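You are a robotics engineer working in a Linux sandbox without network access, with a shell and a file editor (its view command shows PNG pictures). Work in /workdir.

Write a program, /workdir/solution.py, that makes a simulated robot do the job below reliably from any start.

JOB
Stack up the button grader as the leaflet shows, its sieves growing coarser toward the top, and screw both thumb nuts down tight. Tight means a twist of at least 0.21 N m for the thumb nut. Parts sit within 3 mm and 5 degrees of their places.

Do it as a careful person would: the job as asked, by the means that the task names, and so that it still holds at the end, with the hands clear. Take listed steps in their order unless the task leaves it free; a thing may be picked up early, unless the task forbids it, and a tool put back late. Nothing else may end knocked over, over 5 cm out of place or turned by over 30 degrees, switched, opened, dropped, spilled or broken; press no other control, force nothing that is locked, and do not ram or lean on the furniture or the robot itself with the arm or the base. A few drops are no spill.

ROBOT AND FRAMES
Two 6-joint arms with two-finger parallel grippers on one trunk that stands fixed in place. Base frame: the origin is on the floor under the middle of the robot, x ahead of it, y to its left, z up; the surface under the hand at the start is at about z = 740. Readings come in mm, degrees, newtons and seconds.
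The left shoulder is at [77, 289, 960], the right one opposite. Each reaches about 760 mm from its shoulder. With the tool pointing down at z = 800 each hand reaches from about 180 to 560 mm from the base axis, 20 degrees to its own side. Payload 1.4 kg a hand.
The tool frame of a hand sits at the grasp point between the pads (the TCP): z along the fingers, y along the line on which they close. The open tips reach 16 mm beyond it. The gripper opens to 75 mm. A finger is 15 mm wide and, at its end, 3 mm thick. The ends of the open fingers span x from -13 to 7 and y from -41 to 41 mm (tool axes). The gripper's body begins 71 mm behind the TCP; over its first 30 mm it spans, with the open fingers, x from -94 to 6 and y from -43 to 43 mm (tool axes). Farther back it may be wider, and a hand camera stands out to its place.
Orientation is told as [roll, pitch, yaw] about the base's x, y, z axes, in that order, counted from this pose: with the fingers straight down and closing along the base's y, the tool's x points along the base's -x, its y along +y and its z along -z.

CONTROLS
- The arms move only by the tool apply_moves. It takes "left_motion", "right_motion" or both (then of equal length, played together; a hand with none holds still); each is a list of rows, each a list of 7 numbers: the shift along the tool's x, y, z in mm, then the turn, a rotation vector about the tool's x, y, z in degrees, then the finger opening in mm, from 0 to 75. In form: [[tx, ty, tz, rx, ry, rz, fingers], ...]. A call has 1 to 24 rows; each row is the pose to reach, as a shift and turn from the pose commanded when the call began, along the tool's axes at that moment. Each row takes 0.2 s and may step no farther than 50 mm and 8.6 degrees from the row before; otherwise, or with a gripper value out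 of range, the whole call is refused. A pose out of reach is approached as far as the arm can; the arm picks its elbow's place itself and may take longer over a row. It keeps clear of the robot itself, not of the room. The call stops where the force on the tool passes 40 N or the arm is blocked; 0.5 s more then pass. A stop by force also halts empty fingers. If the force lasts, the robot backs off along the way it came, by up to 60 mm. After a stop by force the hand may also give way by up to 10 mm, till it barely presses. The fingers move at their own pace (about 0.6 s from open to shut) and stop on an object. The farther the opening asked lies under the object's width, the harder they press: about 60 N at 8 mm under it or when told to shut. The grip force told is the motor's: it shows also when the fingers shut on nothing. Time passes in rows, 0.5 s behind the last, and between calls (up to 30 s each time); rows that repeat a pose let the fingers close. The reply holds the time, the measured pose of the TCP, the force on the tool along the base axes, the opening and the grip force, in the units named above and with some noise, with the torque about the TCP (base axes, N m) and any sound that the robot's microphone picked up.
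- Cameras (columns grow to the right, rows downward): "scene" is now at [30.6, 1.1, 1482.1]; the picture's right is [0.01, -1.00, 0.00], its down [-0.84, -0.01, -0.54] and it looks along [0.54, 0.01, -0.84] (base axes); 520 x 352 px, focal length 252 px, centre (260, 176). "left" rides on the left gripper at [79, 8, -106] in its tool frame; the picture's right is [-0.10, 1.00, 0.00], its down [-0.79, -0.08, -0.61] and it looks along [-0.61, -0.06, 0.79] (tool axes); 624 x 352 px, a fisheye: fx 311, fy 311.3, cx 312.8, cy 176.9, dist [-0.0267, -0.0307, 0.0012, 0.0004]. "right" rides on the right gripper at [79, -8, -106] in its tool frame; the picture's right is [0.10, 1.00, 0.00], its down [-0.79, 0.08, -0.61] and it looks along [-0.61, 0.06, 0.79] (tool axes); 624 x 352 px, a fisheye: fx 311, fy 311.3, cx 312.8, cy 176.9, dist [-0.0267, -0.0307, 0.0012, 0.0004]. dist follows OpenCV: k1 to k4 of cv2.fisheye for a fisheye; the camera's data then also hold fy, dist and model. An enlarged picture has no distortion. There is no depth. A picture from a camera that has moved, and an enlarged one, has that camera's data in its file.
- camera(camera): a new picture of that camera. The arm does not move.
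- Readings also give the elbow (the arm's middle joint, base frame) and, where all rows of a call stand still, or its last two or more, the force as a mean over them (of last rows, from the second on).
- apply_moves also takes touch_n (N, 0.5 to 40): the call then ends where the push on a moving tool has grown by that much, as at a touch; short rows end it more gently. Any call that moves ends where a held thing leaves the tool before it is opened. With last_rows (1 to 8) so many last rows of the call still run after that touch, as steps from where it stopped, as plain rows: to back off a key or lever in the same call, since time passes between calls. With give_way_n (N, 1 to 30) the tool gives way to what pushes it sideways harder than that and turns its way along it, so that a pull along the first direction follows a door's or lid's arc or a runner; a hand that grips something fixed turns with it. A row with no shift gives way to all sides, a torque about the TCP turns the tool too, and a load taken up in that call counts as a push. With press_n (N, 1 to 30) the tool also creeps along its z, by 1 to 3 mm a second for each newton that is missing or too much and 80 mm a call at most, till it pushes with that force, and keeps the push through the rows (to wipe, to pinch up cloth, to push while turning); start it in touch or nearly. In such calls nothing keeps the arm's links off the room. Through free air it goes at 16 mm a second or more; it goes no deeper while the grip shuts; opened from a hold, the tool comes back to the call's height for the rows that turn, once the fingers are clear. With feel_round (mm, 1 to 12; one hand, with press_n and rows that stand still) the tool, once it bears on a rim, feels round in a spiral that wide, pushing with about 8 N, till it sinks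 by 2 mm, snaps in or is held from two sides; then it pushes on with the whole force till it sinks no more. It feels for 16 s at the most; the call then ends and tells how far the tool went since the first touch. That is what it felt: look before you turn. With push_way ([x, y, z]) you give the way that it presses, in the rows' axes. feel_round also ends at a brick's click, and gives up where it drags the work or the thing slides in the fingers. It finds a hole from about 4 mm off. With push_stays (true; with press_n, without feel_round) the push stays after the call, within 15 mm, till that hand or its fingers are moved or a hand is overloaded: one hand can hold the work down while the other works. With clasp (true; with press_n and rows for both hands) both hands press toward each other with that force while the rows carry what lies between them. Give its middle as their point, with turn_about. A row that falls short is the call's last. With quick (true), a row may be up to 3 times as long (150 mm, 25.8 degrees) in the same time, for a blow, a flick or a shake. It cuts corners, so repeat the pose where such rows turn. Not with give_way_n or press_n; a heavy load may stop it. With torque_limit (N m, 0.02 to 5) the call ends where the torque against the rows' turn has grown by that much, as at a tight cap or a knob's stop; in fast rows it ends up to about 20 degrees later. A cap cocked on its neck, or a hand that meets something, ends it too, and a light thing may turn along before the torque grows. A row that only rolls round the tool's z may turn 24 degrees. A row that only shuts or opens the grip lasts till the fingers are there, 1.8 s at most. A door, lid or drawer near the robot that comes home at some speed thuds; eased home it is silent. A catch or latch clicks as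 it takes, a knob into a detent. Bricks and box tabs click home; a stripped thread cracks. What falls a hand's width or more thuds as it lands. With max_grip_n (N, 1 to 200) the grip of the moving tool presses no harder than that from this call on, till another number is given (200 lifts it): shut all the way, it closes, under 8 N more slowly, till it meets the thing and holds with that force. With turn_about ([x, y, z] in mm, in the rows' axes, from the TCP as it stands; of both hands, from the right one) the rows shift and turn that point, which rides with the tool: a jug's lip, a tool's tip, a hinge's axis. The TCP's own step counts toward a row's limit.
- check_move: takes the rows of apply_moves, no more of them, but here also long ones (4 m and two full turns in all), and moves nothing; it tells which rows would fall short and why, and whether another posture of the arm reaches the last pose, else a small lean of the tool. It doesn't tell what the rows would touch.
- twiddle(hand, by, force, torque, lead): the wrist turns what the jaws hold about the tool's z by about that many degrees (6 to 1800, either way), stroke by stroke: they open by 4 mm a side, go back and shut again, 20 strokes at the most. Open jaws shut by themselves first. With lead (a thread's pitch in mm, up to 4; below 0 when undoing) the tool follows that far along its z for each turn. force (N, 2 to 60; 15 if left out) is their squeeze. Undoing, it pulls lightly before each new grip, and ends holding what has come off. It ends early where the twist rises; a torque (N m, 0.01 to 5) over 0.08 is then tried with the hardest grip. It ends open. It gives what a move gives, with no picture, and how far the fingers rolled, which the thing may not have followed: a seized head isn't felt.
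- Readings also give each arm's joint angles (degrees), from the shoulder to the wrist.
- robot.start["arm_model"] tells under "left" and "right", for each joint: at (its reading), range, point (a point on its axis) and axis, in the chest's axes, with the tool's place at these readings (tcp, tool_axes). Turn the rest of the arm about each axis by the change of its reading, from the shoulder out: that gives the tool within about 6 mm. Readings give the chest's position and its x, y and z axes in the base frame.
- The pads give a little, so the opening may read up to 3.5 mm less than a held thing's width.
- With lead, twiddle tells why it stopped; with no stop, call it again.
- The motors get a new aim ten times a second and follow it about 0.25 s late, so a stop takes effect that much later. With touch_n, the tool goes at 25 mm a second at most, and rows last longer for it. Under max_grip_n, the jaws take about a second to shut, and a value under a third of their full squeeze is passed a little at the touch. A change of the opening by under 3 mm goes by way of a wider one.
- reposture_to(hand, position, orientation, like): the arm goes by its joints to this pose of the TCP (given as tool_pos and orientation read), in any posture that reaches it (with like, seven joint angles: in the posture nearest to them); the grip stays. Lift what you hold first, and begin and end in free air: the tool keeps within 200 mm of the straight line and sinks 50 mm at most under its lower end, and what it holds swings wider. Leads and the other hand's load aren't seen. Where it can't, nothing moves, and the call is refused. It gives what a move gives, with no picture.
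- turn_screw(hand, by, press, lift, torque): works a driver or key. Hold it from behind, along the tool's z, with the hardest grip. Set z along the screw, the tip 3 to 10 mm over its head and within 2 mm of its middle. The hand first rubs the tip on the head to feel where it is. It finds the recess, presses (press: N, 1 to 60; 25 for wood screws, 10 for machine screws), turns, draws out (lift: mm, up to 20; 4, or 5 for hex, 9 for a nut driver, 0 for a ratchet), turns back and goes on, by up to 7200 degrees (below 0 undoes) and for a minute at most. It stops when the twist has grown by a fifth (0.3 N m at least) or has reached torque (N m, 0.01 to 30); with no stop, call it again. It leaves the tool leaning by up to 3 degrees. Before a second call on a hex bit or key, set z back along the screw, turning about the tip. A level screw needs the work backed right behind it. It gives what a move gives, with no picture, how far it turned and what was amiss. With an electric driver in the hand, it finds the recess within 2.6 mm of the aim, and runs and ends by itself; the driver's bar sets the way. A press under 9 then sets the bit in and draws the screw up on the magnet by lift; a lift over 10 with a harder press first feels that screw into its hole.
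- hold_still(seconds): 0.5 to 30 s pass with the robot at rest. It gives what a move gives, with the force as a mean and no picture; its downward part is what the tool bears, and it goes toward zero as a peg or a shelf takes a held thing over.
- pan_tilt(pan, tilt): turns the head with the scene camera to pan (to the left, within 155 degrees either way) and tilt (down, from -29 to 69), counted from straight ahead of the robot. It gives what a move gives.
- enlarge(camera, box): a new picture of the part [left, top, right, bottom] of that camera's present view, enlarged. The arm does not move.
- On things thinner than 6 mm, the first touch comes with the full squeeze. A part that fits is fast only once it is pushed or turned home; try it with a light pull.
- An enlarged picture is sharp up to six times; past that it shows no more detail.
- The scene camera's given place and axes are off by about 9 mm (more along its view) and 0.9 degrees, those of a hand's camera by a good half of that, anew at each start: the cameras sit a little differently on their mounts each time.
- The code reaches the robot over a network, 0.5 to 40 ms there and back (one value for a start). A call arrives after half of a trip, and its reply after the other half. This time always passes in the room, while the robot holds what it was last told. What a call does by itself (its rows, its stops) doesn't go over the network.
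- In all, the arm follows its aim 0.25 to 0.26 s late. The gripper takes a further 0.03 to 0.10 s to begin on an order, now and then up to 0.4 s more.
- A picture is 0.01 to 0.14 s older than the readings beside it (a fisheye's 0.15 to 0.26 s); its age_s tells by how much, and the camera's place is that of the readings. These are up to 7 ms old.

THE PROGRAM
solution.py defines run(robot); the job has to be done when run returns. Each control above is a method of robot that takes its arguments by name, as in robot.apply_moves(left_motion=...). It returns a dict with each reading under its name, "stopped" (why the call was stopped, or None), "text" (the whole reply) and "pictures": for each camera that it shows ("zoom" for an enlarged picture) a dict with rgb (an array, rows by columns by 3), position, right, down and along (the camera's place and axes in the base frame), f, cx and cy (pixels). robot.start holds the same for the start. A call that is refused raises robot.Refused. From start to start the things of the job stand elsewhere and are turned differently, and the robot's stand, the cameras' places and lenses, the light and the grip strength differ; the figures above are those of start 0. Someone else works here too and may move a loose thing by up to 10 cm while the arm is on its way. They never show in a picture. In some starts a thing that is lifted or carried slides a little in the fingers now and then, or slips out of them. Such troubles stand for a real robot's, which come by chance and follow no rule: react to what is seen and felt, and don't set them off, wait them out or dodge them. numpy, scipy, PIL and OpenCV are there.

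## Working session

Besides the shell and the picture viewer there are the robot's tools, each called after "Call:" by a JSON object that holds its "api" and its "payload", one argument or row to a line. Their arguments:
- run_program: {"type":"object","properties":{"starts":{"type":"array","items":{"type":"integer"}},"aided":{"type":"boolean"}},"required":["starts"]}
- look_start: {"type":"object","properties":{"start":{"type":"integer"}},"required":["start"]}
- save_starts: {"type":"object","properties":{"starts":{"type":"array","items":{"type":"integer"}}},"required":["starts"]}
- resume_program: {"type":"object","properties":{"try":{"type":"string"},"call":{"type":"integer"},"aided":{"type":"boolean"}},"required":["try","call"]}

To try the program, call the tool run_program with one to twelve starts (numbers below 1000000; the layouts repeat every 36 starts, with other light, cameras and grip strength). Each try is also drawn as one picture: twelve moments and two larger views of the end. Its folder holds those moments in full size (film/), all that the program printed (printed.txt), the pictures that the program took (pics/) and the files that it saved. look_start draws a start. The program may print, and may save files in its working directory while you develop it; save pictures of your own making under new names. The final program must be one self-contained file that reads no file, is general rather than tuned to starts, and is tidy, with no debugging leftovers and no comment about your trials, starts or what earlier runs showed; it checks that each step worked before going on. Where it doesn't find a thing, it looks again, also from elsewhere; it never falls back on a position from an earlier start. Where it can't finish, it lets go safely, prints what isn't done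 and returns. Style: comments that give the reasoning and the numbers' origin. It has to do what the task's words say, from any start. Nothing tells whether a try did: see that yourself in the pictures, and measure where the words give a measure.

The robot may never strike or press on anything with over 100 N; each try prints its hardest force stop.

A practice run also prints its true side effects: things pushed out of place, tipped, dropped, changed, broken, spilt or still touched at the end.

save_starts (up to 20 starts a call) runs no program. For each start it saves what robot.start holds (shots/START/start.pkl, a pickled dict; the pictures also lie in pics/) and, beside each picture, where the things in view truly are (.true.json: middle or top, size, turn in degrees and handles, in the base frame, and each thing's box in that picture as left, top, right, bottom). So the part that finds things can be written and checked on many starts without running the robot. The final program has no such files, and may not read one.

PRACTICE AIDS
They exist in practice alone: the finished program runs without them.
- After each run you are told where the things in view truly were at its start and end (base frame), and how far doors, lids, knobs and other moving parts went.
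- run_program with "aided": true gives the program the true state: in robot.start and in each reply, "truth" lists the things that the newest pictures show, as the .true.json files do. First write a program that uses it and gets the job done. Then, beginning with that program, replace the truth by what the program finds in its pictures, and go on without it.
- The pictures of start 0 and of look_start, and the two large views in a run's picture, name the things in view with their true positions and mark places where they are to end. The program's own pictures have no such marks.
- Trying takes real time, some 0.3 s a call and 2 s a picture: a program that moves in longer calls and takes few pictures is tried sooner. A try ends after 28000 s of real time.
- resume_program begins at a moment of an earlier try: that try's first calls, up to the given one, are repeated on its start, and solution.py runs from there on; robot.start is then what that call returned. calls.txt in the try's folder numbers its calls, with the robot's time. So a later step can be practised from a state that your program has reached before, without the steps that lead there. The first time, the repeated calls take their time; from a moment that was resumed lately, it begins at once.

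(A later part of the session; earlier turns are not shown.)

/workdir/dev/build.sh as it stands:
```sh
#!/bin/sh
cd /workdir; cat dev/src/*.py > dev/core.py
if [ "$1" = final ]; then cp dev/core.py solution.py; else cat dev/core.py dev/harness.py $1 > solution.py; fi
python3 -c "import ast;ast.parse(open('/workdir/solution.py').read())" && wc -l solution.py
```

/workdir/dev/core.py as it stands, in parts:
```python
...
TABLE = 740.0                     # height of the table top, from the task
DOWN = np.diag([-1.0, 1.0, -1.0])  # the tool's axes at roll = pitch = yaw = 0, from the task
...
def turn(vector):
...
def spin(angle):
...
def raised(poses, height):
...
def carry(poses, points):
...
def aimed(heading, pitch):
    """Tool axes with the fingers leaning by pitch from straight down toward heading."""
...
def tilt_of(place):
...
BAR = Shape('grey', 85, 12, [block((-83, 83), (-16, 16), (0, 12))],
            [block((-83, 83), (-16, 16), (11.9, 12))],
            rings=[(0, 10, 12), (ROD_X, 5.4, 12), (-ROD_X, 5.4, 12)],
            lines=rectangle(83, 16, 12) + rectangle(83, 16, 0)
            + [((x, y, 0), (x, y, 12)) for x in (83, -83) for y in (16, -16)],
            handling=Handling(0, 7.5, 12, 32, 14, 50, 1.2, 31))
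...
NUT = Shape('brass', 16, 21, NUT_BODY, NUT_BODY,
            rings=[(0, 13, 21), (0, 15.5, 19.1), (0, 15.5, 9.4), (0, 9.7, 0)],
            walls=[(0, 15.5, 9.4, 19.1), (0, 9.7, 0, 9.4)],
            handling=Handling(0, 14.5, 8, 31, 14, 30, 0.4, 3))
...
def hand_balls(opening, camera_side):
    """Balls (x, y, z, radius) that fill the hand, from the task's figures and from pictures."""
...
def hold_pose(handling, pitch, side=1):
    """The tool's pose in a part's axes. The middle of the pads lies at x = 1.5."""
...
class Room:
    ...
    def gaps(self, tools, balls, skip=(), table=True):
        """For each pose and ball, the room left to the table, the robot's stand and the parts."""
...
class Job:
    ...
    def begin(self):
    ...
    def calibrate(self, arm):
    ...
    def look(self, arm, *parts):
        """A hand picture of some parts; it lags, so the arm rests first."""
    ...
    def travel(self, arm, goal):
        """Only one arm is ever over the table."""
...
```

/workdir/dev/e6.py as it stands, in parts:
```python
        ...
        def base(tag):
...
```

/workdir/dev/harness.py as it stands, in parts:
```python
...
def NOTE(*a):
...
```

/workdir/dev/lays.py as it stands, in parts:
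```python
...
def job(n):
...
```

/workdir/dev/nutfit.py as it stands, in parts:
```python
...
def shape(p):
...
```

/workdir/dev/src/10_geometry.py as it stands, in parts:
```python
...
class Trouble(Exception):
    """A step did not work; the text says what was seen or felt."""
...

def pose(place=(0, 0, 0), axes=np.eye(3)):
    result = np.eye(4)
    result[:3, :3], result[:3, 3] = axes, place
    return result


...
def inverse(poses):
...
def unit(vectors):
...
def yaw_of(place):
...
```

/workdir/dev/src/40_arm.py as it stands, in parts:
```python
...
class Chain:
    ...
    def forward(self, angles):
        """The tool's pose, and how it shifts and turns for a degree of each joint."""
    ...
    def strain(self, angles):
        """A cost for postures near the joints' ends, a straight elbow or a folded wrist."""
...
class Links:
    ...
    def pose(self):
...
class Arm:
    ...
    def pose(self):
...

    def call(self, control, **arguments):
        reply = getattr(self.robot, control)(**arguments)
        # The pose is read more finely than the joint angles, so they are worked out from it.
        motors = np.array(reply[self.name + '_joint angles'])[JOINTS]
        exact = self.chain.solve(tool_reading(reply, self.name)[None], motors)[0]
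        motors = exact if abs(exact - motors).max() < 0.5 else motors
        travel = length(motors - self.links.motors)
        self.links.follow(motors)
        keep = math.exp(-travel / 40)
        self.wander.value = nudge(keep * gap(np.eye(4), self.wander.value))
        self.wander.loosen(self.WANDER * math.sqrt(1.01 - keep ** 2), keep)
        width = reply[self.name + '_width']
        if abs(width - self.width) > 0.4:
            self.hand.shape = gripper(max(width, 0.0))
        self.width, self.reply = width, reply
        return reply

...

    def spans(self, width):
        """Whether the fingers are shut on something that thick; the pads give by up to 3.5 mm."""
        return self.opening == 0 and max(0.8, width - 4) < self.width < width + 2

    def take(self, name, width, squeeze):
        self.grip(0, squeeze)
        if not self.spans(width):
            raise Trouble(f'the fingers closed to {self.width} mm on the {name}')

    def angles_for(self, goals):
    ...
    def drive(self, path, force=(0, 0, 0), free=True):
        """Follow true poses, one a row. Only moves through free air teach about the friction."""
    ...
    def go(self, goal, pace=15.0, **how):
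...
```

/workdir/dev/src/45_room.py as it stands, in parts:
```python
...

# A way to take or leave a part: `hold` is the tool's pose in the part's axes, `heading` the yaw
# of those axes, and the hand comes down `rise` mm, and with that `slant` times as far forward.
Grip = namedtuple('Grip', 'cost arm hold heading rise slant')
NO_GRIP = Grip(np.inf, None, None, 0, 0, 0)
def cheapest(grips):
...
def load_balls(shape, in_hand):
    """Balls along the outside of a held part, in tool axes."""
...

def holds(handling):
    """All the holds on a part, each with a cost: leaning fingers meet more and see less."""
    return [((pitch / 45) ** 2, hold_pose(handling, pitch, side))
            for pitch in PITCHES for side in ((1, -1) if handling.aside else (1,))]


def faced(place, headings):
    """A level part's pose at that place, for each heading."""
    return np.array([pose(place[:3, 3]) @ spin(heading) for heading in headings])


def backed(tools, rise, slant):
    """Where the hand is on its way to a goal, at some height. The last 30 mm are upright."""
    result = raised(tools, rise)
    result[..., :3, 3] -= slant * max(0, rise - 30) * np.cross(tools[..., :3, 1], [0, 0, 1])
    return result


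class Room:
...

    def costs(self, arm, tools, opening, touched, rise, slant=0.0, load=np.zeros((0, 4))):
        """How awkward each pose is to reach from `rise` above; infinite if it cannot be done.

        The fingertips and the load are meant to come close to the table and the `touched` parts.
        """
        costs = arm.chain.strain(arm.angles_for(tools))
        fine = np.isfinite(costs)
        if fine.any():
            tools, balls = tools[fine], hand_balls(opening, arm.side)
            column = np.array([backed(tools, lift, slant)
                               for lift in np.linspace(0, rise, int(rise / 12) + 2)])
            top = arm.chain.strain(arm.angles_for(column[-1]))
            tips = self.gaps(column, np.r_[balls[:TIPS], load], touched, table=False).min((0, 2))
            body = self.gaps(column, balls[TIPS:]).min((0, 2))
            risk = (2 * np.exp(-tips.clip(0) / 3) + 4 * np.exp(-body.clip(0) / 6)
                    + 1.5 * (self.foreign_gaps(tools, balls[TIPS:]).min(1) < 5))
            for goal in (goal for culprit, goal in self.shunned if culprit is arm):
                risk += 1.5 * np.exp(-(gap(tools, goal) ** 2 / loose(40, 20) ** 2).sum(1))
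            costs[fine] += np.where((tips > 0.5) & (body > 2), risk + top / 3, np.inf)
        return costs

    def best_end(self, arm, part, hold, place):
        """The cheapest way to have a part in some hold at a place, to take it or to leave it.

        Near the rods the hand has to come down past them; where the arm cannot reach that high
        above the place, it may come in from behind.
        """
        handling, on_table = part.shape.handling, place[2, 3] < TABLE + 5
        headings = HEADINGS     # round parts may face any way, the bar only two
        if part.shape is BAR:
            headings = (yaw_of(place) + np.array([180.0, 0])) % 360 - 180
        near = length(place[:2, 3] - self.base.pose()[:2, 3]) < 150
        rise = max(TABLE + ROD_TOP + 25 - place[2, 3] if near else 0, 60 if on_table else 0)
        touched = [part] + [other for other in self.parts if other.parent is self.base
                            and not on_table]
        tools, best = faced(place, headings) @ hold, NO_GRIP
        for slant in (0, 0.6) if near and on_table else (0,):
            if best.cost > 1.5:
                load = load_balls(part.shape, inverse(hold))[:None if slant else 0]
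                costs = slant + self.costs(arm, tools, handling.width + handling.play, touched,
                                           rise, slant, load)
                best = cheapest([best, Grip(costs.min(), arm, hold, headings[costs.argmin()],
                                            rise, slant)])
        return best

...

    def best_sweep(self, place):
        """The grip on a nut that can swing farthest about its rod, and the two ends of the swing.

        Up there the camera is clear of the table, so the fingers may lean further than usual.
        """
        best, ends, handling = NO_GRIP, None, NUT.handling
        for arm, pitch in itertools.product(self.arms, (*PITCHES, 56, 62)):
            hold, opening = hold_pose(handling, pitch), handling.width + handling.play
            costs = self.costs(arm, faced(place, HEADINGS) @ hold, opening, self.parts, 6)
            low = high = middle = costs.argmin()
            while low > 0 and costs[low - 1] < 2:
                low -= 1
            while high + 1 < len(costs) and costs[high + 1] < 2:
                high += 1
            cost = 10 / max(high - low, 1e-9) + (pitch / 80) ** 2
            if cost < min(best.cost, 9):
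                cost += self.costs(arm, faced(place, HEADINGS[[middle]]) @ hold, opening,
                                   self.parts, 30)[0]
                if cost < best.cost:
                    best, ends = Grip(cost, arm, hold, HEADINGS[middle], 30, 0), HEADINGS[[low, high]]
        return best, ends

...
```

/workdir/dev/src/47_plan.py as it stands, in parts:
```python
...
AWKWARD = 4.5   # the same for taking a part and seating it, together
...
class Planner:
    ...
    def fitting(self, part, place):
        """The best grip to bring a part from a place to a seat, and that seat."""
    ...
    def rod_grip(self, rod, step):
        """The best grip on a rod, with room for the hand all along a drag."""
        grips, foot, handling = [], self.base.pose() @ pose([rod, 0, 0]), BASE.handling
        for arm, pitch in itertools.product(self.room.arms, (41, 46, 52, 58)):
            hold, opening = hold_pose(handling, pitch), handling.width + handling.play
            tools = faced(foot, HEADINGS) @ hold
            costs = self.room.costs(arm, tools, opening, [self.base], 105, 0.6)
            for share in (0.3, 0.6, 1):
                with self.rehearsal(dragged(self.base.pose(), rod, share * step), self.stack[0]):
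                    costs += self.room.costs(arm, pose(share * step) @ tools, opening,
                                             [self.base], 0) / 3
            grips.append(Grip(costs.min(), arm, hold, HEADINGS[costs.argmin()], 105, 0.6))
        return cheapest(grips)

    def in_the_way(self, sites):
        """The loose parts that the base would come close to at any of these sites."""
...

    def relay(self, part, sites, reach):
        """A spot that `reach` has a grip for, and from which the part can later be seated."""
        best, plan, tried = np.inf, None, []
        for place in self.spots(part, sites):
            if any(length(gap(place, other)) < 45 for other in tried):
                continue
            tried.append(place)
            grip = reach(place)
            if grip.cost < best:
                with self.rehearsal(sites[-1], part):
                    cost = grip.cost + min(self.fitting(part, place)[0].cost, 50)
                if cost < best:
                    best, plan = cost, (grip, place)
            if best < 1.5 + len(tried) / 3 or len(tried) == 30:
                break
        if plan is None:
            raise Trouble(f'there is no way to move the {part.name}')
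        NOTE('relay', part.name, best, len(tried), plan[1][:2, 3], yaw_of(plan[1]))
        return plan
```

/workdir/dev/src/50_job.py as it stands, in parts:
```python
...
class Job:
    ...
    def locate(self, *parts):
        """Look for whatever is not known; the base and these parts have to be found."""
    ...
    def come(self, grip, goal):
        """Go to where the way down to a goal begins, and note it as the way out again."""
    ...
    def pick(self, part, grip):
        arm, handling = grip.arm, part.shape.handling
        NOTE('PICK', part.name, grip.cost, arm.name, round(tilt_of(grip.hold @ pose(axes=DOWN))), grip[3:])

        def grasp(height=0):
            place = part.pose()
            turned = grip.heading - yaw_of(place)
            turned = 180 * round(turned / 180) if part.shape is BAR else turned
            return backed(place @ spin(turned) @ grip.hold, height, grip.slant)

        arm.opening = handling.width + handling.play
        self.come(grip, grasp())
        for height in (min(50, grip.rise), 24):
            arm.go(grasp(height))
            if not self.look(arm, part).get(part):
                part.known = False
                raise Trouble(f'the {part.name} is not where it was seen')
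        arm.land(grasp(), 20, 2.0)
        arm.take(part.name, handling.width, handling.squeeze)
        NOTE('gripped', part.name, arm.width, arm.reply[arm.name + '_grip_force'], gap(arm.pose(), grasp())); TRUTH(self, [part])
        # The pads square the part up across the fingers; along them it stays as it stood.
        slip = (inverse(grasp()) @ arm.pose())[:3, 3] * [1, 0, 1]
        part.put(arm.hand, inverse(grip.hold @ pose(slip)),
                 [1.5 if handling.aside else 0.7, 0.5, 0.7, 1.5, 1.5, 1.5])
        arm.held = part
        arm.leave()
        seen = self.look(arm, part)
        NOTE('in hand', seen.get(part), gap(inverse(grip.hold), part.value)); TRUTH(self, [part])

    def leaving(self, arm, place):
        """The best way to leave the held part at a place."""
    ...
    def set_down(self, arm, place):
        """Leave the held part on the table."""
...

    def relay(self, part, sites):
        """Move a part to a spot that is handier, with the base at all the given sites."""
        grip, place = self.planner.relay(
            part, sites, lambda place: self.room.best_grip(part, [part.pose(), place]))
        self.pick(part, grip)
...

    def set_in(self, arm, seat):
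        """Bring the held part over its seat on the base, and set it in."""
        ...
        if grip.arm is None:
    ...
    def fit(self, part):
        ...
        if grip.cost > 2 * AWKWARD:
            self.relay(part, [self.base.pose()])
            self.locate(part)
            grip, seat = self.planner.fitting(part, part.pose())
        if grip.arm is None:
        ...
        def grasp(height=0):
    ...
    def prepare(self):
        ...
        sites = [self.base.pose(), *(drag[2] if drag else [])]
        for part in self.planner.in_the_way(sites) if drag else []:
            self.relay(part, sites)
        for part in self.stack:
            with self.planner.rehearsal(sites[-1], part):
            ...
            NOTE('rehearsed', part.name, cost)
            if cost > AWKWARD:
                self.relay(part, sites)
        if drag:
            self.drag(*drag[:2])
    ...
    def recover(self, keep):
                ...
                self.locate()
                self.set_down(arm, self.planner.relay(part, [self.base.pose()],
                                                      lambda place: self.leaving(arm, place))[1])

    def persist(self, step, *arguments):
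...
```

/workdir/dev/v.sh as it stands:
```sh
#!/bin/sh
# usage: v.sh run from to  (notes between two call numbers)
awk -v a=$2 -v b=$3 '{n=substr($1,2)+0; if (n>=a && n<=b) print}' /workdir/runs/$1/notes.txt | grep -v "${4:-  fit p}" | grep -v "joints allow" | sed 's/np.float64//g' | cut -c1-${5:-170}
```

```bash
cd /workdir/dev; export OMP_NUM_THREADS=1; python3 - <<'E'
from lays import *
np.set_printoptions(precision=1,suppress=True,linewidth=200)
j=job(5); bar=j.stack[6]; h=S.BAR.handling
for arm,h0,sg in ((j.arms[0],-96,1),(j.arms[1],84,-1)):
  for roll in (0,8,14,20):
    for skew in (0,10,20,30,40):
        out=[]
        for p in (0,10,20,28,35,41,46,50):
            T=S.pose(bar.pose()[:3,3])@S.spin(h0+sg*skew)@S.pose([0,0,6],S.turn([sg*roll,0,0]))@S.pose([0,0,-6])@S.hold_pose(h,p)
            c=[arm.chain.strain(arm.angles_for([S.raised(T,l)]))[0] for l in (0,60,200)]
            out.append('/'.join('-' if not np.isfinite(x) else f'{x:.0f}' for x in c))
        print(arm.name,roll,skew,out)
E
```

```text
left 0 0 ['-/-/-', '-/-/-', '-/-/-', '-/-/-', '-/-/-', '-/-/-', '-/-/-', '-/-/-']
left 0 10 ['-/-/-', '-/-/-', '-/-/-', '-/-/-', '-/-/-', '-/-/-', '-/-/-', '2/-/-']
left 0 20 ['-/-/-', '-/-/-', '-/-/-', '-/-/-', '1/-/-', '1/1/-', '1/1/-', '1/1/-']
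left 0 30 ['-/-/-', '-/-/-', '-/-/-', '-/-/-', '0/0/-', '0/0/-', '0/0/1', '0/0/1']
left 0 40 ['-/-/-', '-/-/-', '-/-/-', '1/2/-', '0/0/-', '0/0/1', '0/0/0', '0/0/0']
left 8 0 ['-/-/-', '-/-/-', '-/-/-', '-/-/-', '3/-/-', '2/-/-', '2/-/-', '3/-/-']
left 8 10 ['-/-/-', '-/-/-', '-/-/-', '1/2/-', '0/1/-', '0/1/-', '1/1/-', '1/1/-']
left 8 20 ['-/-/-', '-/-/-', '-/-/-', '0/0/-', '0/0/-', '0/0/-', '0/0/1', '1/1/1']
left 8 30 ['-/-/-', '-/-/-', '2/-/-', '0/0/-', '0/0/-', '0/0/0', '0/0/0', '0/0/0']
left 8 40 ['-/-/-', '-/-/-', '2/-/-', '0/0/-', '0/0/1', '0/0/0', '0/0/0', '0/0/0']
left 14 0 ['-/-/-', '1/-/-', '0/1/-', '0/0/-', '0/0/-', '1/1/-', '1/1/-', '1/1/-']
left 14 10 ['-/-/-', '2/-/-', '0/0/-', '0/0/-', '0/0/-', '0/0/2', '1/1/1', '1/1/1']
left 14 20 ['-/-/-', '-/-/-', '0/0/-', '0/0/-', '0/0/1', '0/0/0', '0/0/0', '0/0/0']
left 14 30 ['-/-/-', '-/-/-', '0/0/-', '0/0/-', '0/0/0', '0/0/0', '0/0/0', '0/0/0']
left 14 40 ['-/-/-', '-/-/-', '0/1/-', '0/0/-', '0/0/0', '0/0/0', '0/0/0', '0/0/0']
left 20 0 ['0/1/-', '0/0/-', '0/0/-', '0/0/-', '0/0/2', '0/0/1', '1/1/1', '1/1/2']
left 20 10 ['2/-/-', '0/0/-', '0/0/-', '0/0/1', '0/0/0', '0/0/0', '0/0/0', '1/1/1']
left 20 20 ['-/-/-', '0/1/-', '0/0/-', '0/0/0', '0/0/0', '0/0/0', '0/0/0', '0/0/0']
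left 20 30 ['-/-/-', '1/-/-', '0/0/-', '0/0/0', '0/0/0', '0/0/0', '0/0/0', '0/0/0']
left 20 40 ['-/-/-', '-/-/-', '0/0/-', '0/0/0', '0/0/0', '0/0/0', '0/0/0', '0/0/0']
right 0 0 ['-/-/-', '-/-/-', '-/-/-', '-/-/-', '-/-/-', '-/-/-', '-/-/-', '-/-/-']
right 0 10 ['-/-/-', '-/-/-', '-/-/-', '-/-/-', '-/-/-', '-/-/-', '-/-/-', '-/-/-']
right 0 20 ['-/-/-', '-/-/-', '-/-/-', '-/-/-', '-/-/-', '-/-/-', '-/-/-', '2/-/-']
right 0 30 ['-/-/-', '-/-/-', '-/-/-', '-/-/-', '-/-/-', '-/-/-', '-/-/-', '0/0/-']
right 0 40 ['-/-/-', '-/-/-', '-/-/-', '-/-/-', '-/-/-', '-/-/-', '1/2/-', '0/0/-']
right 8 0 ['-/-/-', '-/-/-', '-/-/-', '-/-/-', '-/-/-', '-/-/-', '-/-/-', '-/-/-']
right 8 10 ['-/-/-', '-/-/-', '-/-/-', '-/-/-', '-/-/-', '-/-/-', '-/-/-', '1/2/-']
right 8 20 ['-/-/-', '-/-/-', '-/-/-', '-/-/-', '-/-/-', '-/-/-', '1/3/-', '0/0/-']
right 8 30 ['-/-/-', '-/-/-', '-/-/-', '-/-/-', '-/-/-', '-/-/-', '0/1/-', '0/0/-']
right 8 40 ['-/-/-', '-/-/-', '-/-/-', '-/-/-', '-/-/-', '-/-/-', '0/1/-', '0/0/-']
right 14 0 ['-/-/-', '-/-/-', '-/-/-', '-/-/-', '-/-/-', '-/-/-', '-/-/-', '2/2/-']
right 14 10 ['-/-/-', '-/-/-', '-/-/-', '-/-/-', '-/-/-', '-/-/-', '1/1/-', '0/0/-']
right 14 20 ['-/-/-', '-/-/-', '-/-/-', '-/-/-', '-/-/-', '-/-/-', '0/0/-', '0/0/-']
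right 14 30 ['-/-/-', '-/-/-', '-/-/-', '-/-/-', '-/-/-', '-/-/-', '0/0/-', '0/0/-']
right 14 40 ['-/-/-', '-/-/-', '-/-/-', '-/-/-', '-/-/-', '-/-/-', '0/0/-', '0/0/-']
right 20 0 ['-/-/-', '-/-/-', '-/-/-', '-/-/-', '-/-/-', '2/-/-', '0/1/-', '0/0/-']
right 20 10 ['-/-/-', '-/-/-', '-/-/-', '-/-/-', '-/-/-', '1/1/-', '0/0/-', '0/0/-']
right 20 20 ['-/-/-', '-/-/-', '-/-/-', '-/-/-', '-/-/-', '0/1/-', '0/0/-', '0/0/1']
right 20 30 ['-/-/-', '-/-/-', '-/-/-', '-/-/-', '-/-/-', '1/2/-', '0/0/-', '0/0/1']
right 20 40 ['-/-/-', '-/-/-', '-/-/-', '-/-/-', '-/-/-', '-/-/-', '0/0/-', '0/0/-']
```

```bash
cd /workdir/dev; python3 - <<'E'
p='src/45_room.py'; s=open(p).read()
s=s.replace('''# A way to take or leave a part: `hold` is the tool's pose in the part's axes, `heading` the yaw
# of those axes, and the hand comes down `rise` mm, and with that `slant` times as far forward.
''','''# A way to take or leave a part: `hold` is the tool's pose in the part's axes, `heading` the yaw
# of those axes. The hand comes down `rise` mm, and with each of them it moves out by `slant`.
''')
a=s.index('def holds(handling):'); b=s.index('def faced(')
s=s[:a]+'''def holds(shape, rough):
    """All the holds on a part, each with a cost: leaning fingers meet more and see less.

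    Rough holds reach farther, but are only good for bringing a part closer: the bar is taken
    askew, anything else by the very fingertips and as high up as may be.
    """
    handling = shape.handling
    found = [((pitch / 45) ** 2, hold_pose(handling, pitch, side))
             for pitch in PITCHES for side in ((1, -1) if handling.aside else (1,))]
    if rough and shape is BAR:
        found += [(2 + abs(askew) / 8, spin(askew) @ hold_pose(handling, pitch))
                  for askew in (12, -12, 21, -21, 30, -30) for pitch in (41, 48)]
    elif rough and not handling.aside:
        tips = handling._replace(depth=13, height=handling.height + 2)
        found += [(pitch / 2 - 23, hold_pose(tips, pitch)) for pitch in (50, 52, 54)]
    return found


'''+s[b:]
s=s.replace('''    result = raised(tools, rise)
    result[..., :3, 3] -= slant * max(0, rise - 30) * np.cross(tools[..., :3, 1], [0, 0, 1])
    return result
''','''    return pose(-slant * max(0, rise - 30)) @ raised(tools, rise)
''')
s=s.replace("def costs(self, arm, tools, opening, touched, rise, slant=0.0, load","def costs(self, arm, tools, opening, touched, rise, slant=0, load")
s=s.replace("        above the place, it may come in from behind.","        above the place, it may come in slantwise from its shoulder.")
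a=s.index('        for slant in (0, 0.6) if near'); b=s.index('    def best_sweep')
s=s[:a]+'''        for slope in (0, 0.3, 0.6) if on_table else (0,):
            if best.cost > 1.5:
                slant = slope * arm.outward(place)
                load = load_balls(part.shape, inverse(hold))[:None if slope else 0]
                costs = slope + self.costs(arm, tools, opening_for(handling, hold), touched,
                                           rise, slant, load)
                best = cheapest([best, Grip(costs.min(), arm, hold, headings[costs.argmin()],
                                            rise, slant)])
        return best

    def best_grip(self, part, places, rough=False):
        """The cheapest grip that has a part at all these places, as it is at the first."""
        best = NO_GRIP
        for (cost, hold), arm in itertools.product(holds(part.shape, rough), self.arms):
            for place in places[::-1]:
                if cost < best.cost:
                    grip = self.best_end(arm, part, hold, place)
                    cost += grip.cost
            if cost < best.cost:
                best = grip._replace(cost=cost)
        return best

'''+s[b:]
s=s.replace('''def holds(shape, rough):''','''def opening_for(handling, hold):
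    """Fingers that come down askew have to be wider apart."""
    return handling.width + handling.play + handling.width * abs(hold[0, 1])


def holds(shape, rough):''')
open(p,'w').write(s)

p='src/40_arm.py'; s=open(p).read()
s=s.replace('''    def call(self, control''','''    def outward(self, place):
        return unit((place[:3, 3] - self.chain.points[0]) * [1, 1, 0])

    def call(self, control''')
s=s.replace('''    def spans(self, width):
        """Whether the fingers are shut on something that thick; the pads give by up to 3.5 mm."""
        return self.opening == 0 and max(0.8, width - 4) < self.width < width + 2

    def take(self, name, width, squeeze):
        self.grip(0, squeeze)
        if not self.spans(width):
''','''    def spans(self, width):
        """Whether the fingers are shut on something that thick; the pads give by up to 3.5 mm."""
        return self.opening == 0 and self.width > max(0.8, width - 4)

    def take(self, name, width, squeeze):
        before = self.opening
        self.grip(0, squeeze)
        if not self.spans(width) or self.width > before - 11:       # they have 14 mm of play
''')
open(p,'w').write(s)

p='src/47_plan.py'; s=open(p).read()
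s=s.replace('''            costs = self.room.costs(arm, tools, opening, [self.base], 105, 0.6)
''','''            slant = 0.6 * arm.outward(foot)
            costs = self.room.costs(arm, tools, opening, [self.base], 105, slant)
''')
s=s.replace("HEADINGS[costs.argmin()], 105, 0.6))","HEADINGS[costs.argmin()], 105, slant))")
s=s.replace('''    def relay(self, part, sites, reach):
        """A spot that `reach` has a grip for, and from which the part can later be seated."""
        best, plan, tried = np.inf, None, []
''','''    def relay(self, part, sites, reach):
        """The cost, grip and place of the best move to a spot that `reach` has a grip for.

        Last comes what it will cost to seat the part from there.
        """
        best, plan, tried = np.inf, (NO_GRIP, None, np.inf), []
''')
s=s.replace('''        """The cost, grip and place of the best move to a spot that `reach` has a grip for.

        Last comes what it will cost to seat the part from there.
        """''','''        """The best spot that `reach` has a grip for: grip, spot, and the cost of seating from it."""''')
s=s.replace('''                    cost = grip.cost + min(self.fitting(part, place)[0].cost, 50)
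                if cost < best:
                    best, plan = cost, (grip, place)
''','''                    later = min(self.fitting(part, place)[0].cost, 50)
                if grip.cost + later < best:
                    best, plan = grip.cost + later, (grip, place, later)
''')
s=s.replace('''        if plan is None:
            raise Trouble(f'there is no way to move the {part.name}')
        NOTE('relay', part.name, best, len(tried), plan[1][:2, 3], yaw_of(plan[1]))
''','''        NOTE('relay', part.name, best, plan[2], len(tried), plan[0].arm and (plan[1][:2, 3], yaw_of(plan[1])))
''')
open(p,'w').write(s)

p='src/50_job.py'; s=open(p).read()
s=s.replace('''        arm.opening = handling.width + handling.play
        self.come(grip, grasp())
        for height''','''        arm.opening = opening_for(handling, grip.hold)
        self.come(grip, grasp())
        for height''')
a=s.index('    def relay(self, part, sites):'); b=s.index('    def set_in')
s=s[:a]+'''    def relay(self, part, sites, cost=np.inf):
        """Move a part off the base's sites, if it can then be seated for well under this cost."""
        grip, place, later = self.planner.relay(
            part, sites, lambda place: self.room.best_grip(part, [part.pose(), place], rough=True))
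        if max(later + 1.5, grip.cost) < cost:
            self.pick(part, grip)
            self.set_down(grip.arm, place)
            self.locate(part)

'''+s[b:]
s=s.replace('''            self.relay(part, [self.base.pose()])
            self.locate(part)
''','''            self.relay(part, [self.base.pose()], grip.cost)
''')
s=s.replace('''        for part in self.planner.in_the_way(sites) if drag else []:
            self.relay(part, sites)
''','''        for part in self.planner.in_the_way(sites) if drag else []:
            self.relay(part, sites)
''')
s=s.replace('''            if cost > AWKWARD:
                self.relay(part, sites)
''','''            if cost > AWKWARD:
                self.relay(part, sites, cost)
''')
s=s.replace('''                self.set_down(arm, self.planner.relay(part, [self.base.pose()],
                                                      lambda place: self.leaving(arm, place))[1])
''','''                place = self.planner.relay(part, [self.base.pose()],
                                           lambda place: self.leaving(arm, place))[1]
                if place is not None:
                    self.set_down(arm, place)
''')
open(p,'w').write(s)
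E
sed -i 's/def pose(place=(0, 0, 0), axes=np.eye(3)):/def pose(place=(0, 0, 0), axes=np.eye(3)):/' src/10_geometry.py; ./build.sh;  export OMP_NUM_THREADS=1 OPENBLAS_NUM_THREADS=1; time python3 lays4.py 5 19 16 6 4 15 9 11
```

```text
2099 solution.py
5 (35s): hardship 1.42; rehearsed clamp bar inf; relay clamp bar 8.78 1.59 22 (array([352.,  60.]), 90.0); pick 7.2 left 41 ((-96.00000000000001), (200.0), array([ 0.28, -0.11, -0.  ]))
19 (43s): hardship 1.99; rehearsed clamp bar 3.28; rehearsed thumb nut 4.17; rehearsed thumb nut inf; relay thumb nut inf inf 30 None
16 (16s): hardship 1.82; rehearsed collar inf; relay collar 3.92 0.29 8 (array([304.,  84.]), 0.0); pick 3.6 left 41 ((0.0), (200.0), array([ 0.28, -0.12, -0.  ]))
6 (18s): hardship inf; rehearsed clamp bar 5.0; relay clamp bar 5.16 4.44 11 (array([ 472., -252.]), 0.0); rehearsed thumb nut 5.43; relay thumb nut 2.35 0.42 3 (array([304., -12.]), 0.0); pick 1.9 left 41 ((0.0), (200.0), array([ 0.29, -0.09, -0.  ])); DRAG 67.0 -35 0.5 right 32.0 -> [530.16 101.54] 74 hard 1.72
4 (9s): hardship 2.3; rehearsed clamp bar 5.94; relay clamp bar 5.08 5.02 11 (array([328.,  12.]), 45.0)
15 (13s): hardship 2.04; rehearsed clamp bar 4.88; relay clamp bar 5.12 4.22 11 (array([ 496., -252.]), 0.0)
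9 (21s): hardship inf; relay clamp bar 1.29 1.21 1 (array([424.,  84.]), 90.0); pick 0.1 left 0 ((-109.0), 60, array([ 0., -0., -0.])); DRAG -67.0 -55 0.5 left -24.0 -> [582.01  92.53] 1 hard 2.30
11 (16s): hardship inf; relay collar 0.92 0.63 1 (array([400.,  36.]), 0.0); pick 0.3 right 20 ((24.0), (200.0), array([ 0.,  0., -0.])); DRAG -67.0 -35 0.5 left -32.0 -> [538.79 -61.2 ] 117 hard 1.65
real	1m29.427s
user	2m48.481s
sys	0m0.363s
```

```bash
cd /workdir/dev; export OMP_NUM_THREADS=1; python3 - <<'E'
from lays import *
np.set_printoptions(precision=1,suppress=True,linewidth=200)
j=job(19); arm=j.arms[1]; nut=j.stack[-1]; print(nut.pose()[:3,3])
h=S.NUT.handling; tips=h._replace(depth=13,height=h.height+2)
for p in (50,52,54,56):
    hold=S.hold_pose(tips,p); T=S.faced(nut.pose(),[8,16,24,32,40])@hold
    b=S.hand_balls(45,-1)
    print(p, arm.chain.strain(arm.angles_for(T)), arm.angles_for(T)[:,2], j.room.gaps(T,b[12:]).min(1))
E
cat > x_cam.py <<'E'
def _run(robot):
    j = Job(robot); j.begin(); arm = j.arms[1]; j.calibrate(arm)
    for pitch in (56, 66):
        arm.opening = 45
        g = pose([690, -40, TABLE + 24], aimed(24, pitch))
        j.travel(arm, raised(g, 80)); arm.go(raised(g, 45)); j.look(arm, j.nuts[0], j.nuts[1], j.base)
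        top = 24 if pitch == 56 else 50
        arm.go(raised(g, top + 4))
        for h in np.arange(top, top - 29, -2.):
            arm.drive([raised(g, h)], free=False)
            P = arm.pose(); cam = carry(P, [[86, -8, -115]])[0]
            NOTE(pitch, 'aim', 24 + h, 'tcp', P[2, 3] - TABLE, 'pitch', tilt_of(P @ pose(axes=DOWN)), 'ball', cam[2] - TABLE - 22, arm.reply['right_wrist_force'], arm.reply['right_moment'])
        arm.go(raised(g, 80))
E
./build.sh dev/x_cam.py
```

```text
[702. -17. 740.]
50 [inf inf inf inf inf] [nan nan nan nan nan] [-4.7  0.2 -9.5 -9.9 -1. ]
52 [inf inf 2.5 inf inf] [ nan 28.1 30.6 27.8  nan] [ -7.1  -0.4 -10.4 -10.8  -1.7]
54 [2.6 0.9 0.7 0.9 2.8] [30.5 36.8 38.5 36.6 30. ] [ -8.9  -0.6 -10.7 -11.2  -1.9]
56 [0.8 0.3 0.3 0.3 0.8] [37.9 42.8 44.2 42.7 37.6] [-10.3  -4.  -10.8 -11.3  -4. ]
2112 solution.py
```

```bash
cd /workdir/dev; sed -i 's/pose(\[690, -40, TABLE + 24\]/pose([640, -28, TABLE + 24]/; s/j.look(arm, j.nuts\[0\], j.nuts\[1\], j.base)/j.look(arm, j.stack[6], j.base)/' x_cam.py; ./build.sh dev/x_cam.py
```

```text
2112 solution.py
```

Call:
{"api": "run_program", "payload": {
  "starts": [5],
  "aided": true
}}

```text
start 5: the program ran to its end; ended at 74 s after 77 calls; force stops 0; side effects: none; picture: runs/025_start5/film.png
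truly, at the start (base frame, mm): grader base middle [477.0, 118.0, 828.0], turned -97.0 degrees; catch pan middle [273.0, -113.0, 755.0], turned -153.0 degrees; pink sieve middle [584.0, 307.0, 755.0], turned 148.0 degrees; teal sieve middle [424.0, -86.0, 755.0], turned -86.0 degrees; orange sieve middle [254.0, 270.0, 755.0], turned -86.0 degrees; purple sieve middle [581.0, -136.0, 755.0], turned 8.0 degrees; grader lid middle [390.0, 314.0, 757.0], turned -102.0 degrees; clamp bar middle [606.0, 94.0, 746.0], turned -96.0 degrees; collar middle [266.0, 181.0, 745.0], turned 64.0 degrees; collar middle [260.0, 78.0, 745.0], turned 6.0 degrees; thumb nut middle [345.0, 220.0, 750.0], turned 20.0 degrees; thumb nut middle [265.0, -11.0, 750.0], turned 21.0 degrees; teal box left front ear middle [304.0, -221.0, 741.0], turned to -0.0 degrees (shut 90.0, open 0.0); teal box left side middle [393.0, -221.0, 741.0], turned to 0.0 degrees (shut 90.0, open 0.0); blue t-shirt middle [349.0, 560.0, 762.0], its own corners (two of the hem, then the upper outer ends) [[323.0, 576.0, 741.0], [366.0, 528.0, 776.0], [363.0, 480.0, 773.0], [313.0, 661.0, 746.0]], the middle of its top edge [452.0, 498.0, 744.0], 25% lying open; teal box left back ear middle [479.0, -221.0, 741.0], turned to 0.0 degrees (shut 90.0, open 0.0)
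truly, at the end (base frame, mm): grader base middle [477.0, 118.0, 828.0], turned -97.0 degrees; catch pan middle [273.0, -113.0, 755.0], turned -153.0 degrees; pink sieve middle [584.0, 307.0, 755.0], turned 148.0 degrees; teal sieve middle [424.0, -86.0, 755.0], turned -86.0 degrees; orange sieve middle [254.0, 270.0, 755.0], turned -86.0 degrees; purple sieve middle [581.0, -136.0, 755.0], turned 8.0 degrees; grader lid middle [390.0, 314.0, 757.0], turned -102.0 degrees; clamp bar middle [606.0, 94.0, 746.0], turned -96.0 degrees; collar middle [266.0, 181.0, 745.0], turned 64.0 degrees; collar middle [260.0, 78.0, 745.0], turned 6.0 degrees; thumb nut middle [345.0, 220.0, 750.0], turned 20.0 degrees; thumb nut middle [265.0, -11.0, 750.0], turned 21.0 degrees; leaflet middle [775.0, 126.0, 873.0], turned -91.0 degrees; teal box left lid wing middle [564.0, -231.0, 741.0], turned to 0.0 degrees (shut 90.0, open 0.0); blue t-shirt middle [349.0, 560.0, 762.0], its own corners (two of the hem, then the upper outer ends) [[323.0, 576.0, 741.0], [366.0, 528.0, 776.0], [363.0, 480.0, 773.0], [313.0, 661.0, 746.0]], the middle of its top edge [452.0, 498.0, 744.0], 25% lying open; teal box left back ear middle [479.0, -221.0, 741.0], turned to 0.0 degrees (shut 90.0, open 0.0)
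truly, parts that move: teal box left front ear turns from 90 (shut) to 0 (open) degrees: -0 at the start, -0 to -0 on the way, -0 at the end; teal box left side turns from 90 (shut) to 0 (open) degrees: 0 at the start, 0 to 0 on the way, 0 at the end; teal box left back ear turns from 90 (shut) to 0 (open) degrees: 0 at the start, 0 to 0 on the way, 0 at the end; teal box right front ear turns from 90 (shut) to 0 (open) degrees: -0 at the start, -0 to -0 on the way, -0 at the end; teal box inner wall turns from 90 (shut) to 0 (open) degrees: -0 at the start, -0 to -0 on the way, -0 at the end; teal box front wall turns from 90 (shut) to 0 (open) degrees: -0 at the start, -0 to -0 on the way, -0 at the end; teal box wall top turns from 90 (shut) to 0 (open) degrees: -0 at the start, -0 to -0 on the way, -0 at the end; teal box left lid wing turns from 90 (shut) to 0 (open) degrees: 0 at the start, 0 to 0 on the way, 0 at the end
```

```bash
cd /workdir; dev/v.sh 025_start5 25 999 "  fit p" 150 | cut -d' ' -f3-
```

```text
  err base(-5.3,1.0,-0.5) catc(-5.9,0.4,0.5) pink(-5.1,0.1,0.5) teal(-6.0,0.7,0.5) oran(-5.0,0.8,0.5) purp(-6.0,0.2,0.5) lid(-4.6,1.5,0.5) cl
56 aim 48.0 tcp 47.09 pitch 55.68 ball 18.9 [-3.2, -1.5, 1.4] [-0.02, 0.09, -0.08]
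56 aim 46.0 tcp 45.67 pitch 55.77 ball 17.25 [-7.9, -2.5, 1.5] [0.01, 0.02, -0.04]
56 aim 44.0 tcp 43.98 pitch 56.02 ball 14.94 [3.3, 2.9, -0.2] [-0.05, 0.13, -0.02]
56 aim 42.0 tcp 39.81 pitch 55.72 ball 11.53 [-2.0, -0.4, 2.6] [0.03, 0.01, 0.07]
56 aim 40.0 tcp 39.65 pitch 56.17 ball 10.23 [-8.9, -3.5, 2.7] [-0.06, -0.07, -0.06]
56 aim 38.0 tcp 37.88 pitch 56.12 ball 8.61 [0.2, -0.8, 1.5] [-0.06, 0.14, 0.0]
56 aim 36.0 tcp 35.06 pitch 55.97 ball 6.15 [-2.5, -1.0, 0.1] [0.02, -0.06, -0.02]
56 aim 34.0 tcp 33.86 pitch 55.97 ball 4.94 [-6.4, -2.4, 2.8] [-0.03, 0.02, 0.01]
56 aim 32.0 tcp 33.42 pitch 56.37 ball 3.54 [-2.0, -0.7, 1.4] [-0.07, 0.1, 0.02]
56 aim 30.0 tcp 31.03 pitch 56.37 ball 1.12 [-0.8, 0.5, 1.8] [-0.09, 0.08, -0.04]
56 aim 28.0 tcp 27.07 pitch 56.21 ball -2.47 [-3.2, -2.7, 1.6] [0.02, 0.01, -0.04]
56 aim 26.0 tcp 21.28 pitch 55.37 ball -6.13 [-0.4, -0.5, 1.8] [-0.02, -0.02, 0.03]
56 aim 24.0 tcp 22.44 pitch 56.07 ball -6.71 [-7.7, -4.5, 2.1] [0.06, -0.06, 0.01]
56 aim 22.0 tcp 23.3 pitch 56.42 ball -6.77 [5.4, 2.8, -2.8] [0.0, -0.08, -0.03]
56 aim 20.0 tcp 18.85 pitch 55.56 ball -9.04 [-0.8, -0.5, 2.2] [0.02, 0.05, 0.01]
66 aim 74.0 tcp 78.77 pitch 66.91 ball 22.76 [-4.3, -1.4, 2.2] [0.05, -0.09, -0.01]
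66 aim 72.0 tcp 73.19 pitch 66.21 ball 18.9 [-3.4, -1.8, 2.8] [-0.01, -0.05, -0.05]
66 aim 70.0 tcp 69.32 pitch 65.81 ball 16.02 [-4.6, -1.8, 0.4] [0.03, -0.03, 0.05]
66 aim 68.0 tcp 68.18 pitch 66.16 ball 13.99 [-3.2, -0.9, 2.3] [-0.08, 0.05, 0.01]
66 aim 66.0 tcp 67.19 pitch 66.16 ball 13.0 [-4.0, -2.5, 1.9] [-0.03, 0.02, 0.05]
66 aim 64.0 tcp 64.09 pitch 65.96 ball 10.4 [-5.5, -3.0, 2.2] [-0.02, 0.07, 0.03]
66 aim 62.0 tcp 61.03 pitch 66.11 ball 6.98 [-3.7, -0.8, 0.5] [0.08, -0.08, -0.04]
66 aim 60.0 tcp 58.03 pitch 65.89 ball 4.5 [-4.5, -2.7, 1.2] [-0.01, -0.05, -0.04]
66 aim 58.0 tcp 56.62 pitch 65.86 ball 3.16 [-7.8, -2.7, 2.6] [0.01, -0.1, -0.1]
66 aim 56.0 tcp 57.38 pitch 66.26 ball 2.96 [0.3, 0.0, 0.9] [-0.02, 0.13, 0.03]
66 aim 54.0 tcp 53.44 pitch 65.91 ball -0.13 [2.3, 0.8, 1.3] [-0.01, 0.06, -0.01]
66 aim 52.0 tcp 49.78 pitch 65.58 ball -2.97 [-0.5, -0.3, 1.3] [-0.01, 0.07, 0.03]
66 aim 50.0 tcp 49.05 pitch 65.71 ball -4.02 [0.7, 0.2, 2.0] [-0.03, 0.09, 0.01]
66 aim 48.0 tcp 49.46 pitch 66.45 ball -5.43 [-3.4, -1.3, 1.5] [-0.01, -0.02, 0.02]
66 aim 46.0 tcp 46.61 pitch 66.19 ball -7.65 [-4.8, -1.6, 1.4] [0.07, -0.07, -0.04]
cpu 6.64 pictures 25
```

```bash
cd /workdir/dev; sed -i 's/for pitch in (56, 66)/for pitch in (63, 72)/; s/top = 24 if pitch == 56 else 50/top = 22 if pitch == 63 else 44/; s/np.arange(top, top - 29, -2.)/np.arange(top, top - 29, -2.)/' x_cam.py; ./build.sh dev/x_cam.py
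```

```text
2112 solution.py
```

Call:
{"api": "run_program", "payload": {
  "starts": [5],
  "aided": true
}}

```text
start 5: the program ran to its end; ended at 75 s after 77 calls; force stops 0; side effects: none; picture: runs/026_start5/film.png
truly, at the start (base frame, mm): grader base middle [477.0, 118.0, 828.0], turned -97.0 degrees; catch pan middle [273.0, -113.0, 755.0], turned -153.0 degrees; pink sieve middle [584.0, 307.0, 755.0], turned 148.0 degrees; teal sieve middle [424.0, -86.0, 755.0], turned -86.0 degrees; orange sieve middle [254.0, 270.0, 755.0], turned -86.0 degrees; purple sieve middle [581.0, -136.0, 755.0], turned 8.0 degrees; grader lid middle [390.0, 314.0, 757.0], turned -102.0 degrees; clamp bar middle [606.0, 94.0, 746.0], turned -96.0 degrees; collar middle [266.0, 181.0, 745.0], turned 64.0 degrees; collar middle [260.0, 78.0, 745.0], turned 6.0 degrees; thumb nut middle [345.0, 220.0, 750.0], turned 20.0 degrees; thumb nut middle [265.0, -11.0, 750.0], turned 21.0 degrees; teal box left front ear middle [304.0, -221.0, 741.0], turned to -0.0 degrees (shut 90.0, open 0.0); teal box left side middle [393.0, -221.0, 741.0], turned to 0.0 degrees (shut 90.0, open 0.0); blue t-shirt middle [349.0, 560.0, 762.0], its own corners (two of the hem, then the upper outer ends) [[323.0, 576.0, 741.0], [366.0, 528.0, 776.0], [363.0, 480.0, 773.0], [313.0, 661.0, 746.0]], the middle of its top edge [452.0, 498.0, 744.0], 25% lying open; teal box left back ear middle [479.0, -221.0, 741.0], turned to 0.0 degrees (shut 90.0, open 0.0)
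truly, at the end (base frame, mm): grader base middle [477.0, 118.0, 828.0], turned -97.0 degrees; catch pan middle [273.0, -113.0, 755.0], turned -153.0 degrees; pink sieve middle [584.0, 307.0, 755.0], turned 148.0 degrees; teal sieve middle [424.0, -86.0, 755.0], turned -86.0 degrees; orange sieve middle [254.0, 270.0, 755.0], turned -86.0 degrees; purple sieve middle [581.0, -136.0, 755.0], turned 8.0 degrees; grader lid middle [390.0, 314.0, 757.0], turned -102.0 degrees; clamp bar middle [606.0, 94.0, 746.0], turned -96.0 degrees; collar middle [266.0, 181.0, 745.0], turned 64.0 degrees; collar middle [260.0, 78.0, 745.0], turned 6.0 degrees; thumb nut middle [345.0, 220.0, 750.0], turned 20.0 degrees; thumb nut middle [265.0, -11.0, 750.0], turned 21.0 degrees; leaflet middle [775.0, 126.0, 873.0], turned -91.0 degrees; teal box left lid wing middle [564.0, -231.0, 741.0], turned to 0.0 degrees (shut 90.0, open 0.0); blue t-shirt middle [349.0, 560.0, 762.0], its own corners (two of the hem, then the upper outer ends) [[323.0, 576.0, 741.0], [366.0, 528.0, 776.0], [363.0, 480.0, 773.0], [313.0, 661.0, 746.0]], the middle of its top edge [452.0, 498.0, 744.0], 25% lying open; teal box left back ear middle [479.0, -221.0, 741.0], turned to 0.0 degrees (shut 90.0, open 0.0)
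truly, parts that move: teal box left front ear turns from 90 (shut) to 0 (open) degrees: -0 at the start, -0 to -0 on the way, -0 at the end; teal box left side turns from 90 (shut) to 0 (open) degrees: 0 at the start, 0 to 0 on the way, 0 at the end; teal box left back ear turns from 90 (shut) to 0 (open) degrees: 0 at the start, 0 to 0 on the way, 0 at the end; teal box right front ear turns from 90 (shut) to 0 (open) degrees: -0 at the start, -0 to -0 on the way, -0 at the end; teal box inner wall turns from 90 (shut) to 0 (open) degrees: -0 at the start, -0 to -0 on the way, -0 at the end; teal box front wall turns from 90 (shut) to 0 (open) degrees: -0 at the start, -0 to -0 on the way, -0 at the end; teal box wall top turns from 90 (shut) to 0 (open) degrees: -0 at the start, -0 to -0 on the way, -0 at the end; teal box left lid wing turns from 90 (shut) to 0 (open) degrees: 0 at the start, 0 to 0 on the way, 0 at the end
```

```bash
cd /workdir; dev/v.sh 026_start5 25 999 "  fit p" 150 | cut -d' ' -f3- | cut -c1-110
```

```text
  err base(-5.4,1.1,-0.5) catc(-5.9,0.5,0.5) pink(-5.1,0.2,0.5) teal(-6.0,0.9,0.5) oran(-4.9,1.0,0.5) purp(-6.
63 aim 46.0 tcp 44.2 pitch 62.62 ball -1.28 [-4.2, -2.2, 1.6] [-0.03, 0.09, -0.04]
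63 aim 44.0 tcp 42.5 pitch 62.62 ball -2.97 [-3.6, -1.6, 1.9] [0.0, 0.09, -0.05]
63 aim 42.0 tcp 40.29 pitch 62.62 ball -5.18 [-4.4, -1.0, 1.2] [-0.06, 0.07, -0.01]
63 aim 40.0 tcp 39.28 pitch 62.72 ball -6.43 [-4.0, -1.4, 2.9] [-0.04, 0.02, 0.04]
63 aim 38.0 tcp 37.67 pitch 62.92 ball -8.54 [-8.4, -3.3, 3.5] [-0.08, -0.03, -0.07]
63 aim 36.0 tcp 35.68 pitch 62.82 ball -10.29 [-5.1, -2.3, 3.5] [-0.21, 0.38, -0.06]
63 aim 34.0 tcp 35.58 pitch 62.82 ball -10.39 [-4.6, -1.9, 3.7] [-0.24, 0.42, -0.09]
63 aim 32.0 tcp 35.65 pitch 62.84 ball -10.37 [-5.3, -1.3, 3.6] [-0.2, 0.39, -0.07]
63 aim 30.0 tcp 36.05 pitch 63.11 ball -10.65 [-5.9, -1.8, 5.0] [-0.24, 0.48, -0.04]
63 aim 28.0 tcp 36.34 pitch 63.16 ball -10.47 [-1.2, 0.7, 6.7] [-0.51, 0.97, -0.02]
63 aim 26.0 tcp 35.8 pitch 63.12 ball -10.91 [-4.1, -3.3, 7.7] [-0.45, 1.07, 0.21]
63 aim 24.0 tcp 35.88 pitch 63.16 ball -10.94 [-4.1, -1.3, 8.6] [-0.57, 1.22, 0.06]
63 aim 22.0 tcp 35.84 pitch 63.16 ball -10.97 [-4.5, -3.4, 9.8] [-0.59, 1.4, 0.1]
63 aim 20.0 tcp 35.57 pitch 63.14 ball -11.19 [-7.0, -3.9, 9.9] [-0.72, 1.55, 0.07]
63 aim 18.0 tcp 36.4 pitch 63.41 ball -11.03 [-8.1, -5.7, 9.2] [-0.56, 1.13, 0.16]
72 aim 68.0 tcp 69.34 pitch 72.25 ball 0.47 [-2.9, -1.0, 2.2] [-0.05, 0.07, 0.04]
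72 aim 66.0 tcp 65.81 pitch 72.18 ball -2.86 [-0.1, 0.7, 2.0] [-0.03, 0.12, -0.02]
72 aim 64.0 tcp 62.1 pitch 71.9 ball -5.92 [-0.8, -0.4, 2.2] [-0.02, 0.06, 0.0]
72 aim 62.0 tcp 60.31 pitch 71.9 ball -7.71 [-1.9, -0.1, 2.0] [-0.04, 0.08, 0.05]
72 aim 60.0 tcp 60.68 pitch 72.06 ball -7.7 [-4.9, -2.9, 3.1] [0.01, 0.04, -0.04]
72 aim 58.0 tcp 60.87 pitch 72.26 ball -7.97 [-1.9, -0.5, 0.9] [0.1, 0.06, 0.04]
72 aim 56.0 tcp 61.07 pitch 72.4 ball -8.11 [1.2, -0.8, 3.6] [-0.21, 0.27, 0.05]
72 aim 54.0 tcp 61.06 pitch 72.5 ball -8.35 [-1.0, -1.8, 5.8] [-0.39, 0.83, 0.16]
72 aim 52.0 tcp 60.7 pitch 72.47 ball -8.66 [-2.9, -2.9, 7.2] [-0.48, 1.02, 0.17]
72 aim 50.0 tcp 61.42 pitch 72.75 ball -8.61 [-4.7, -3.7, 4.2] [-0.21, 0.21, 0.15]
72 aim 48.0 tcp 61.13 pitch 72.79 ball -9.0 [-3.9, -2.1, 7.6] [-0.71, 1.5, 0.12]
72 aim 46.0 tcp 61.0 pitch 72.79 ball -9.12 [-5.0, -2.5, 9.4] [-0.67, 1.47, -0.02]
72 aim 44.0 tcp 61.95 pitch 73.0 ball -8.65 [-7.1, -4.3, 9.7] [-0.55, 1.13, 0.1]
72 aim 42.0 tcp 61.89 pitch 73.09 ball -8.94 [-3.1, -2.6, 10.6] [-0.66, 1.49, 0.13]
72 aim 40.0 tcp 61.54 pitch 73.07 ball -9.23 [-3.9, -2.1, 12.0] [-0.84, 1.92, 0.14]
cpu 7.31 pictures 25
```

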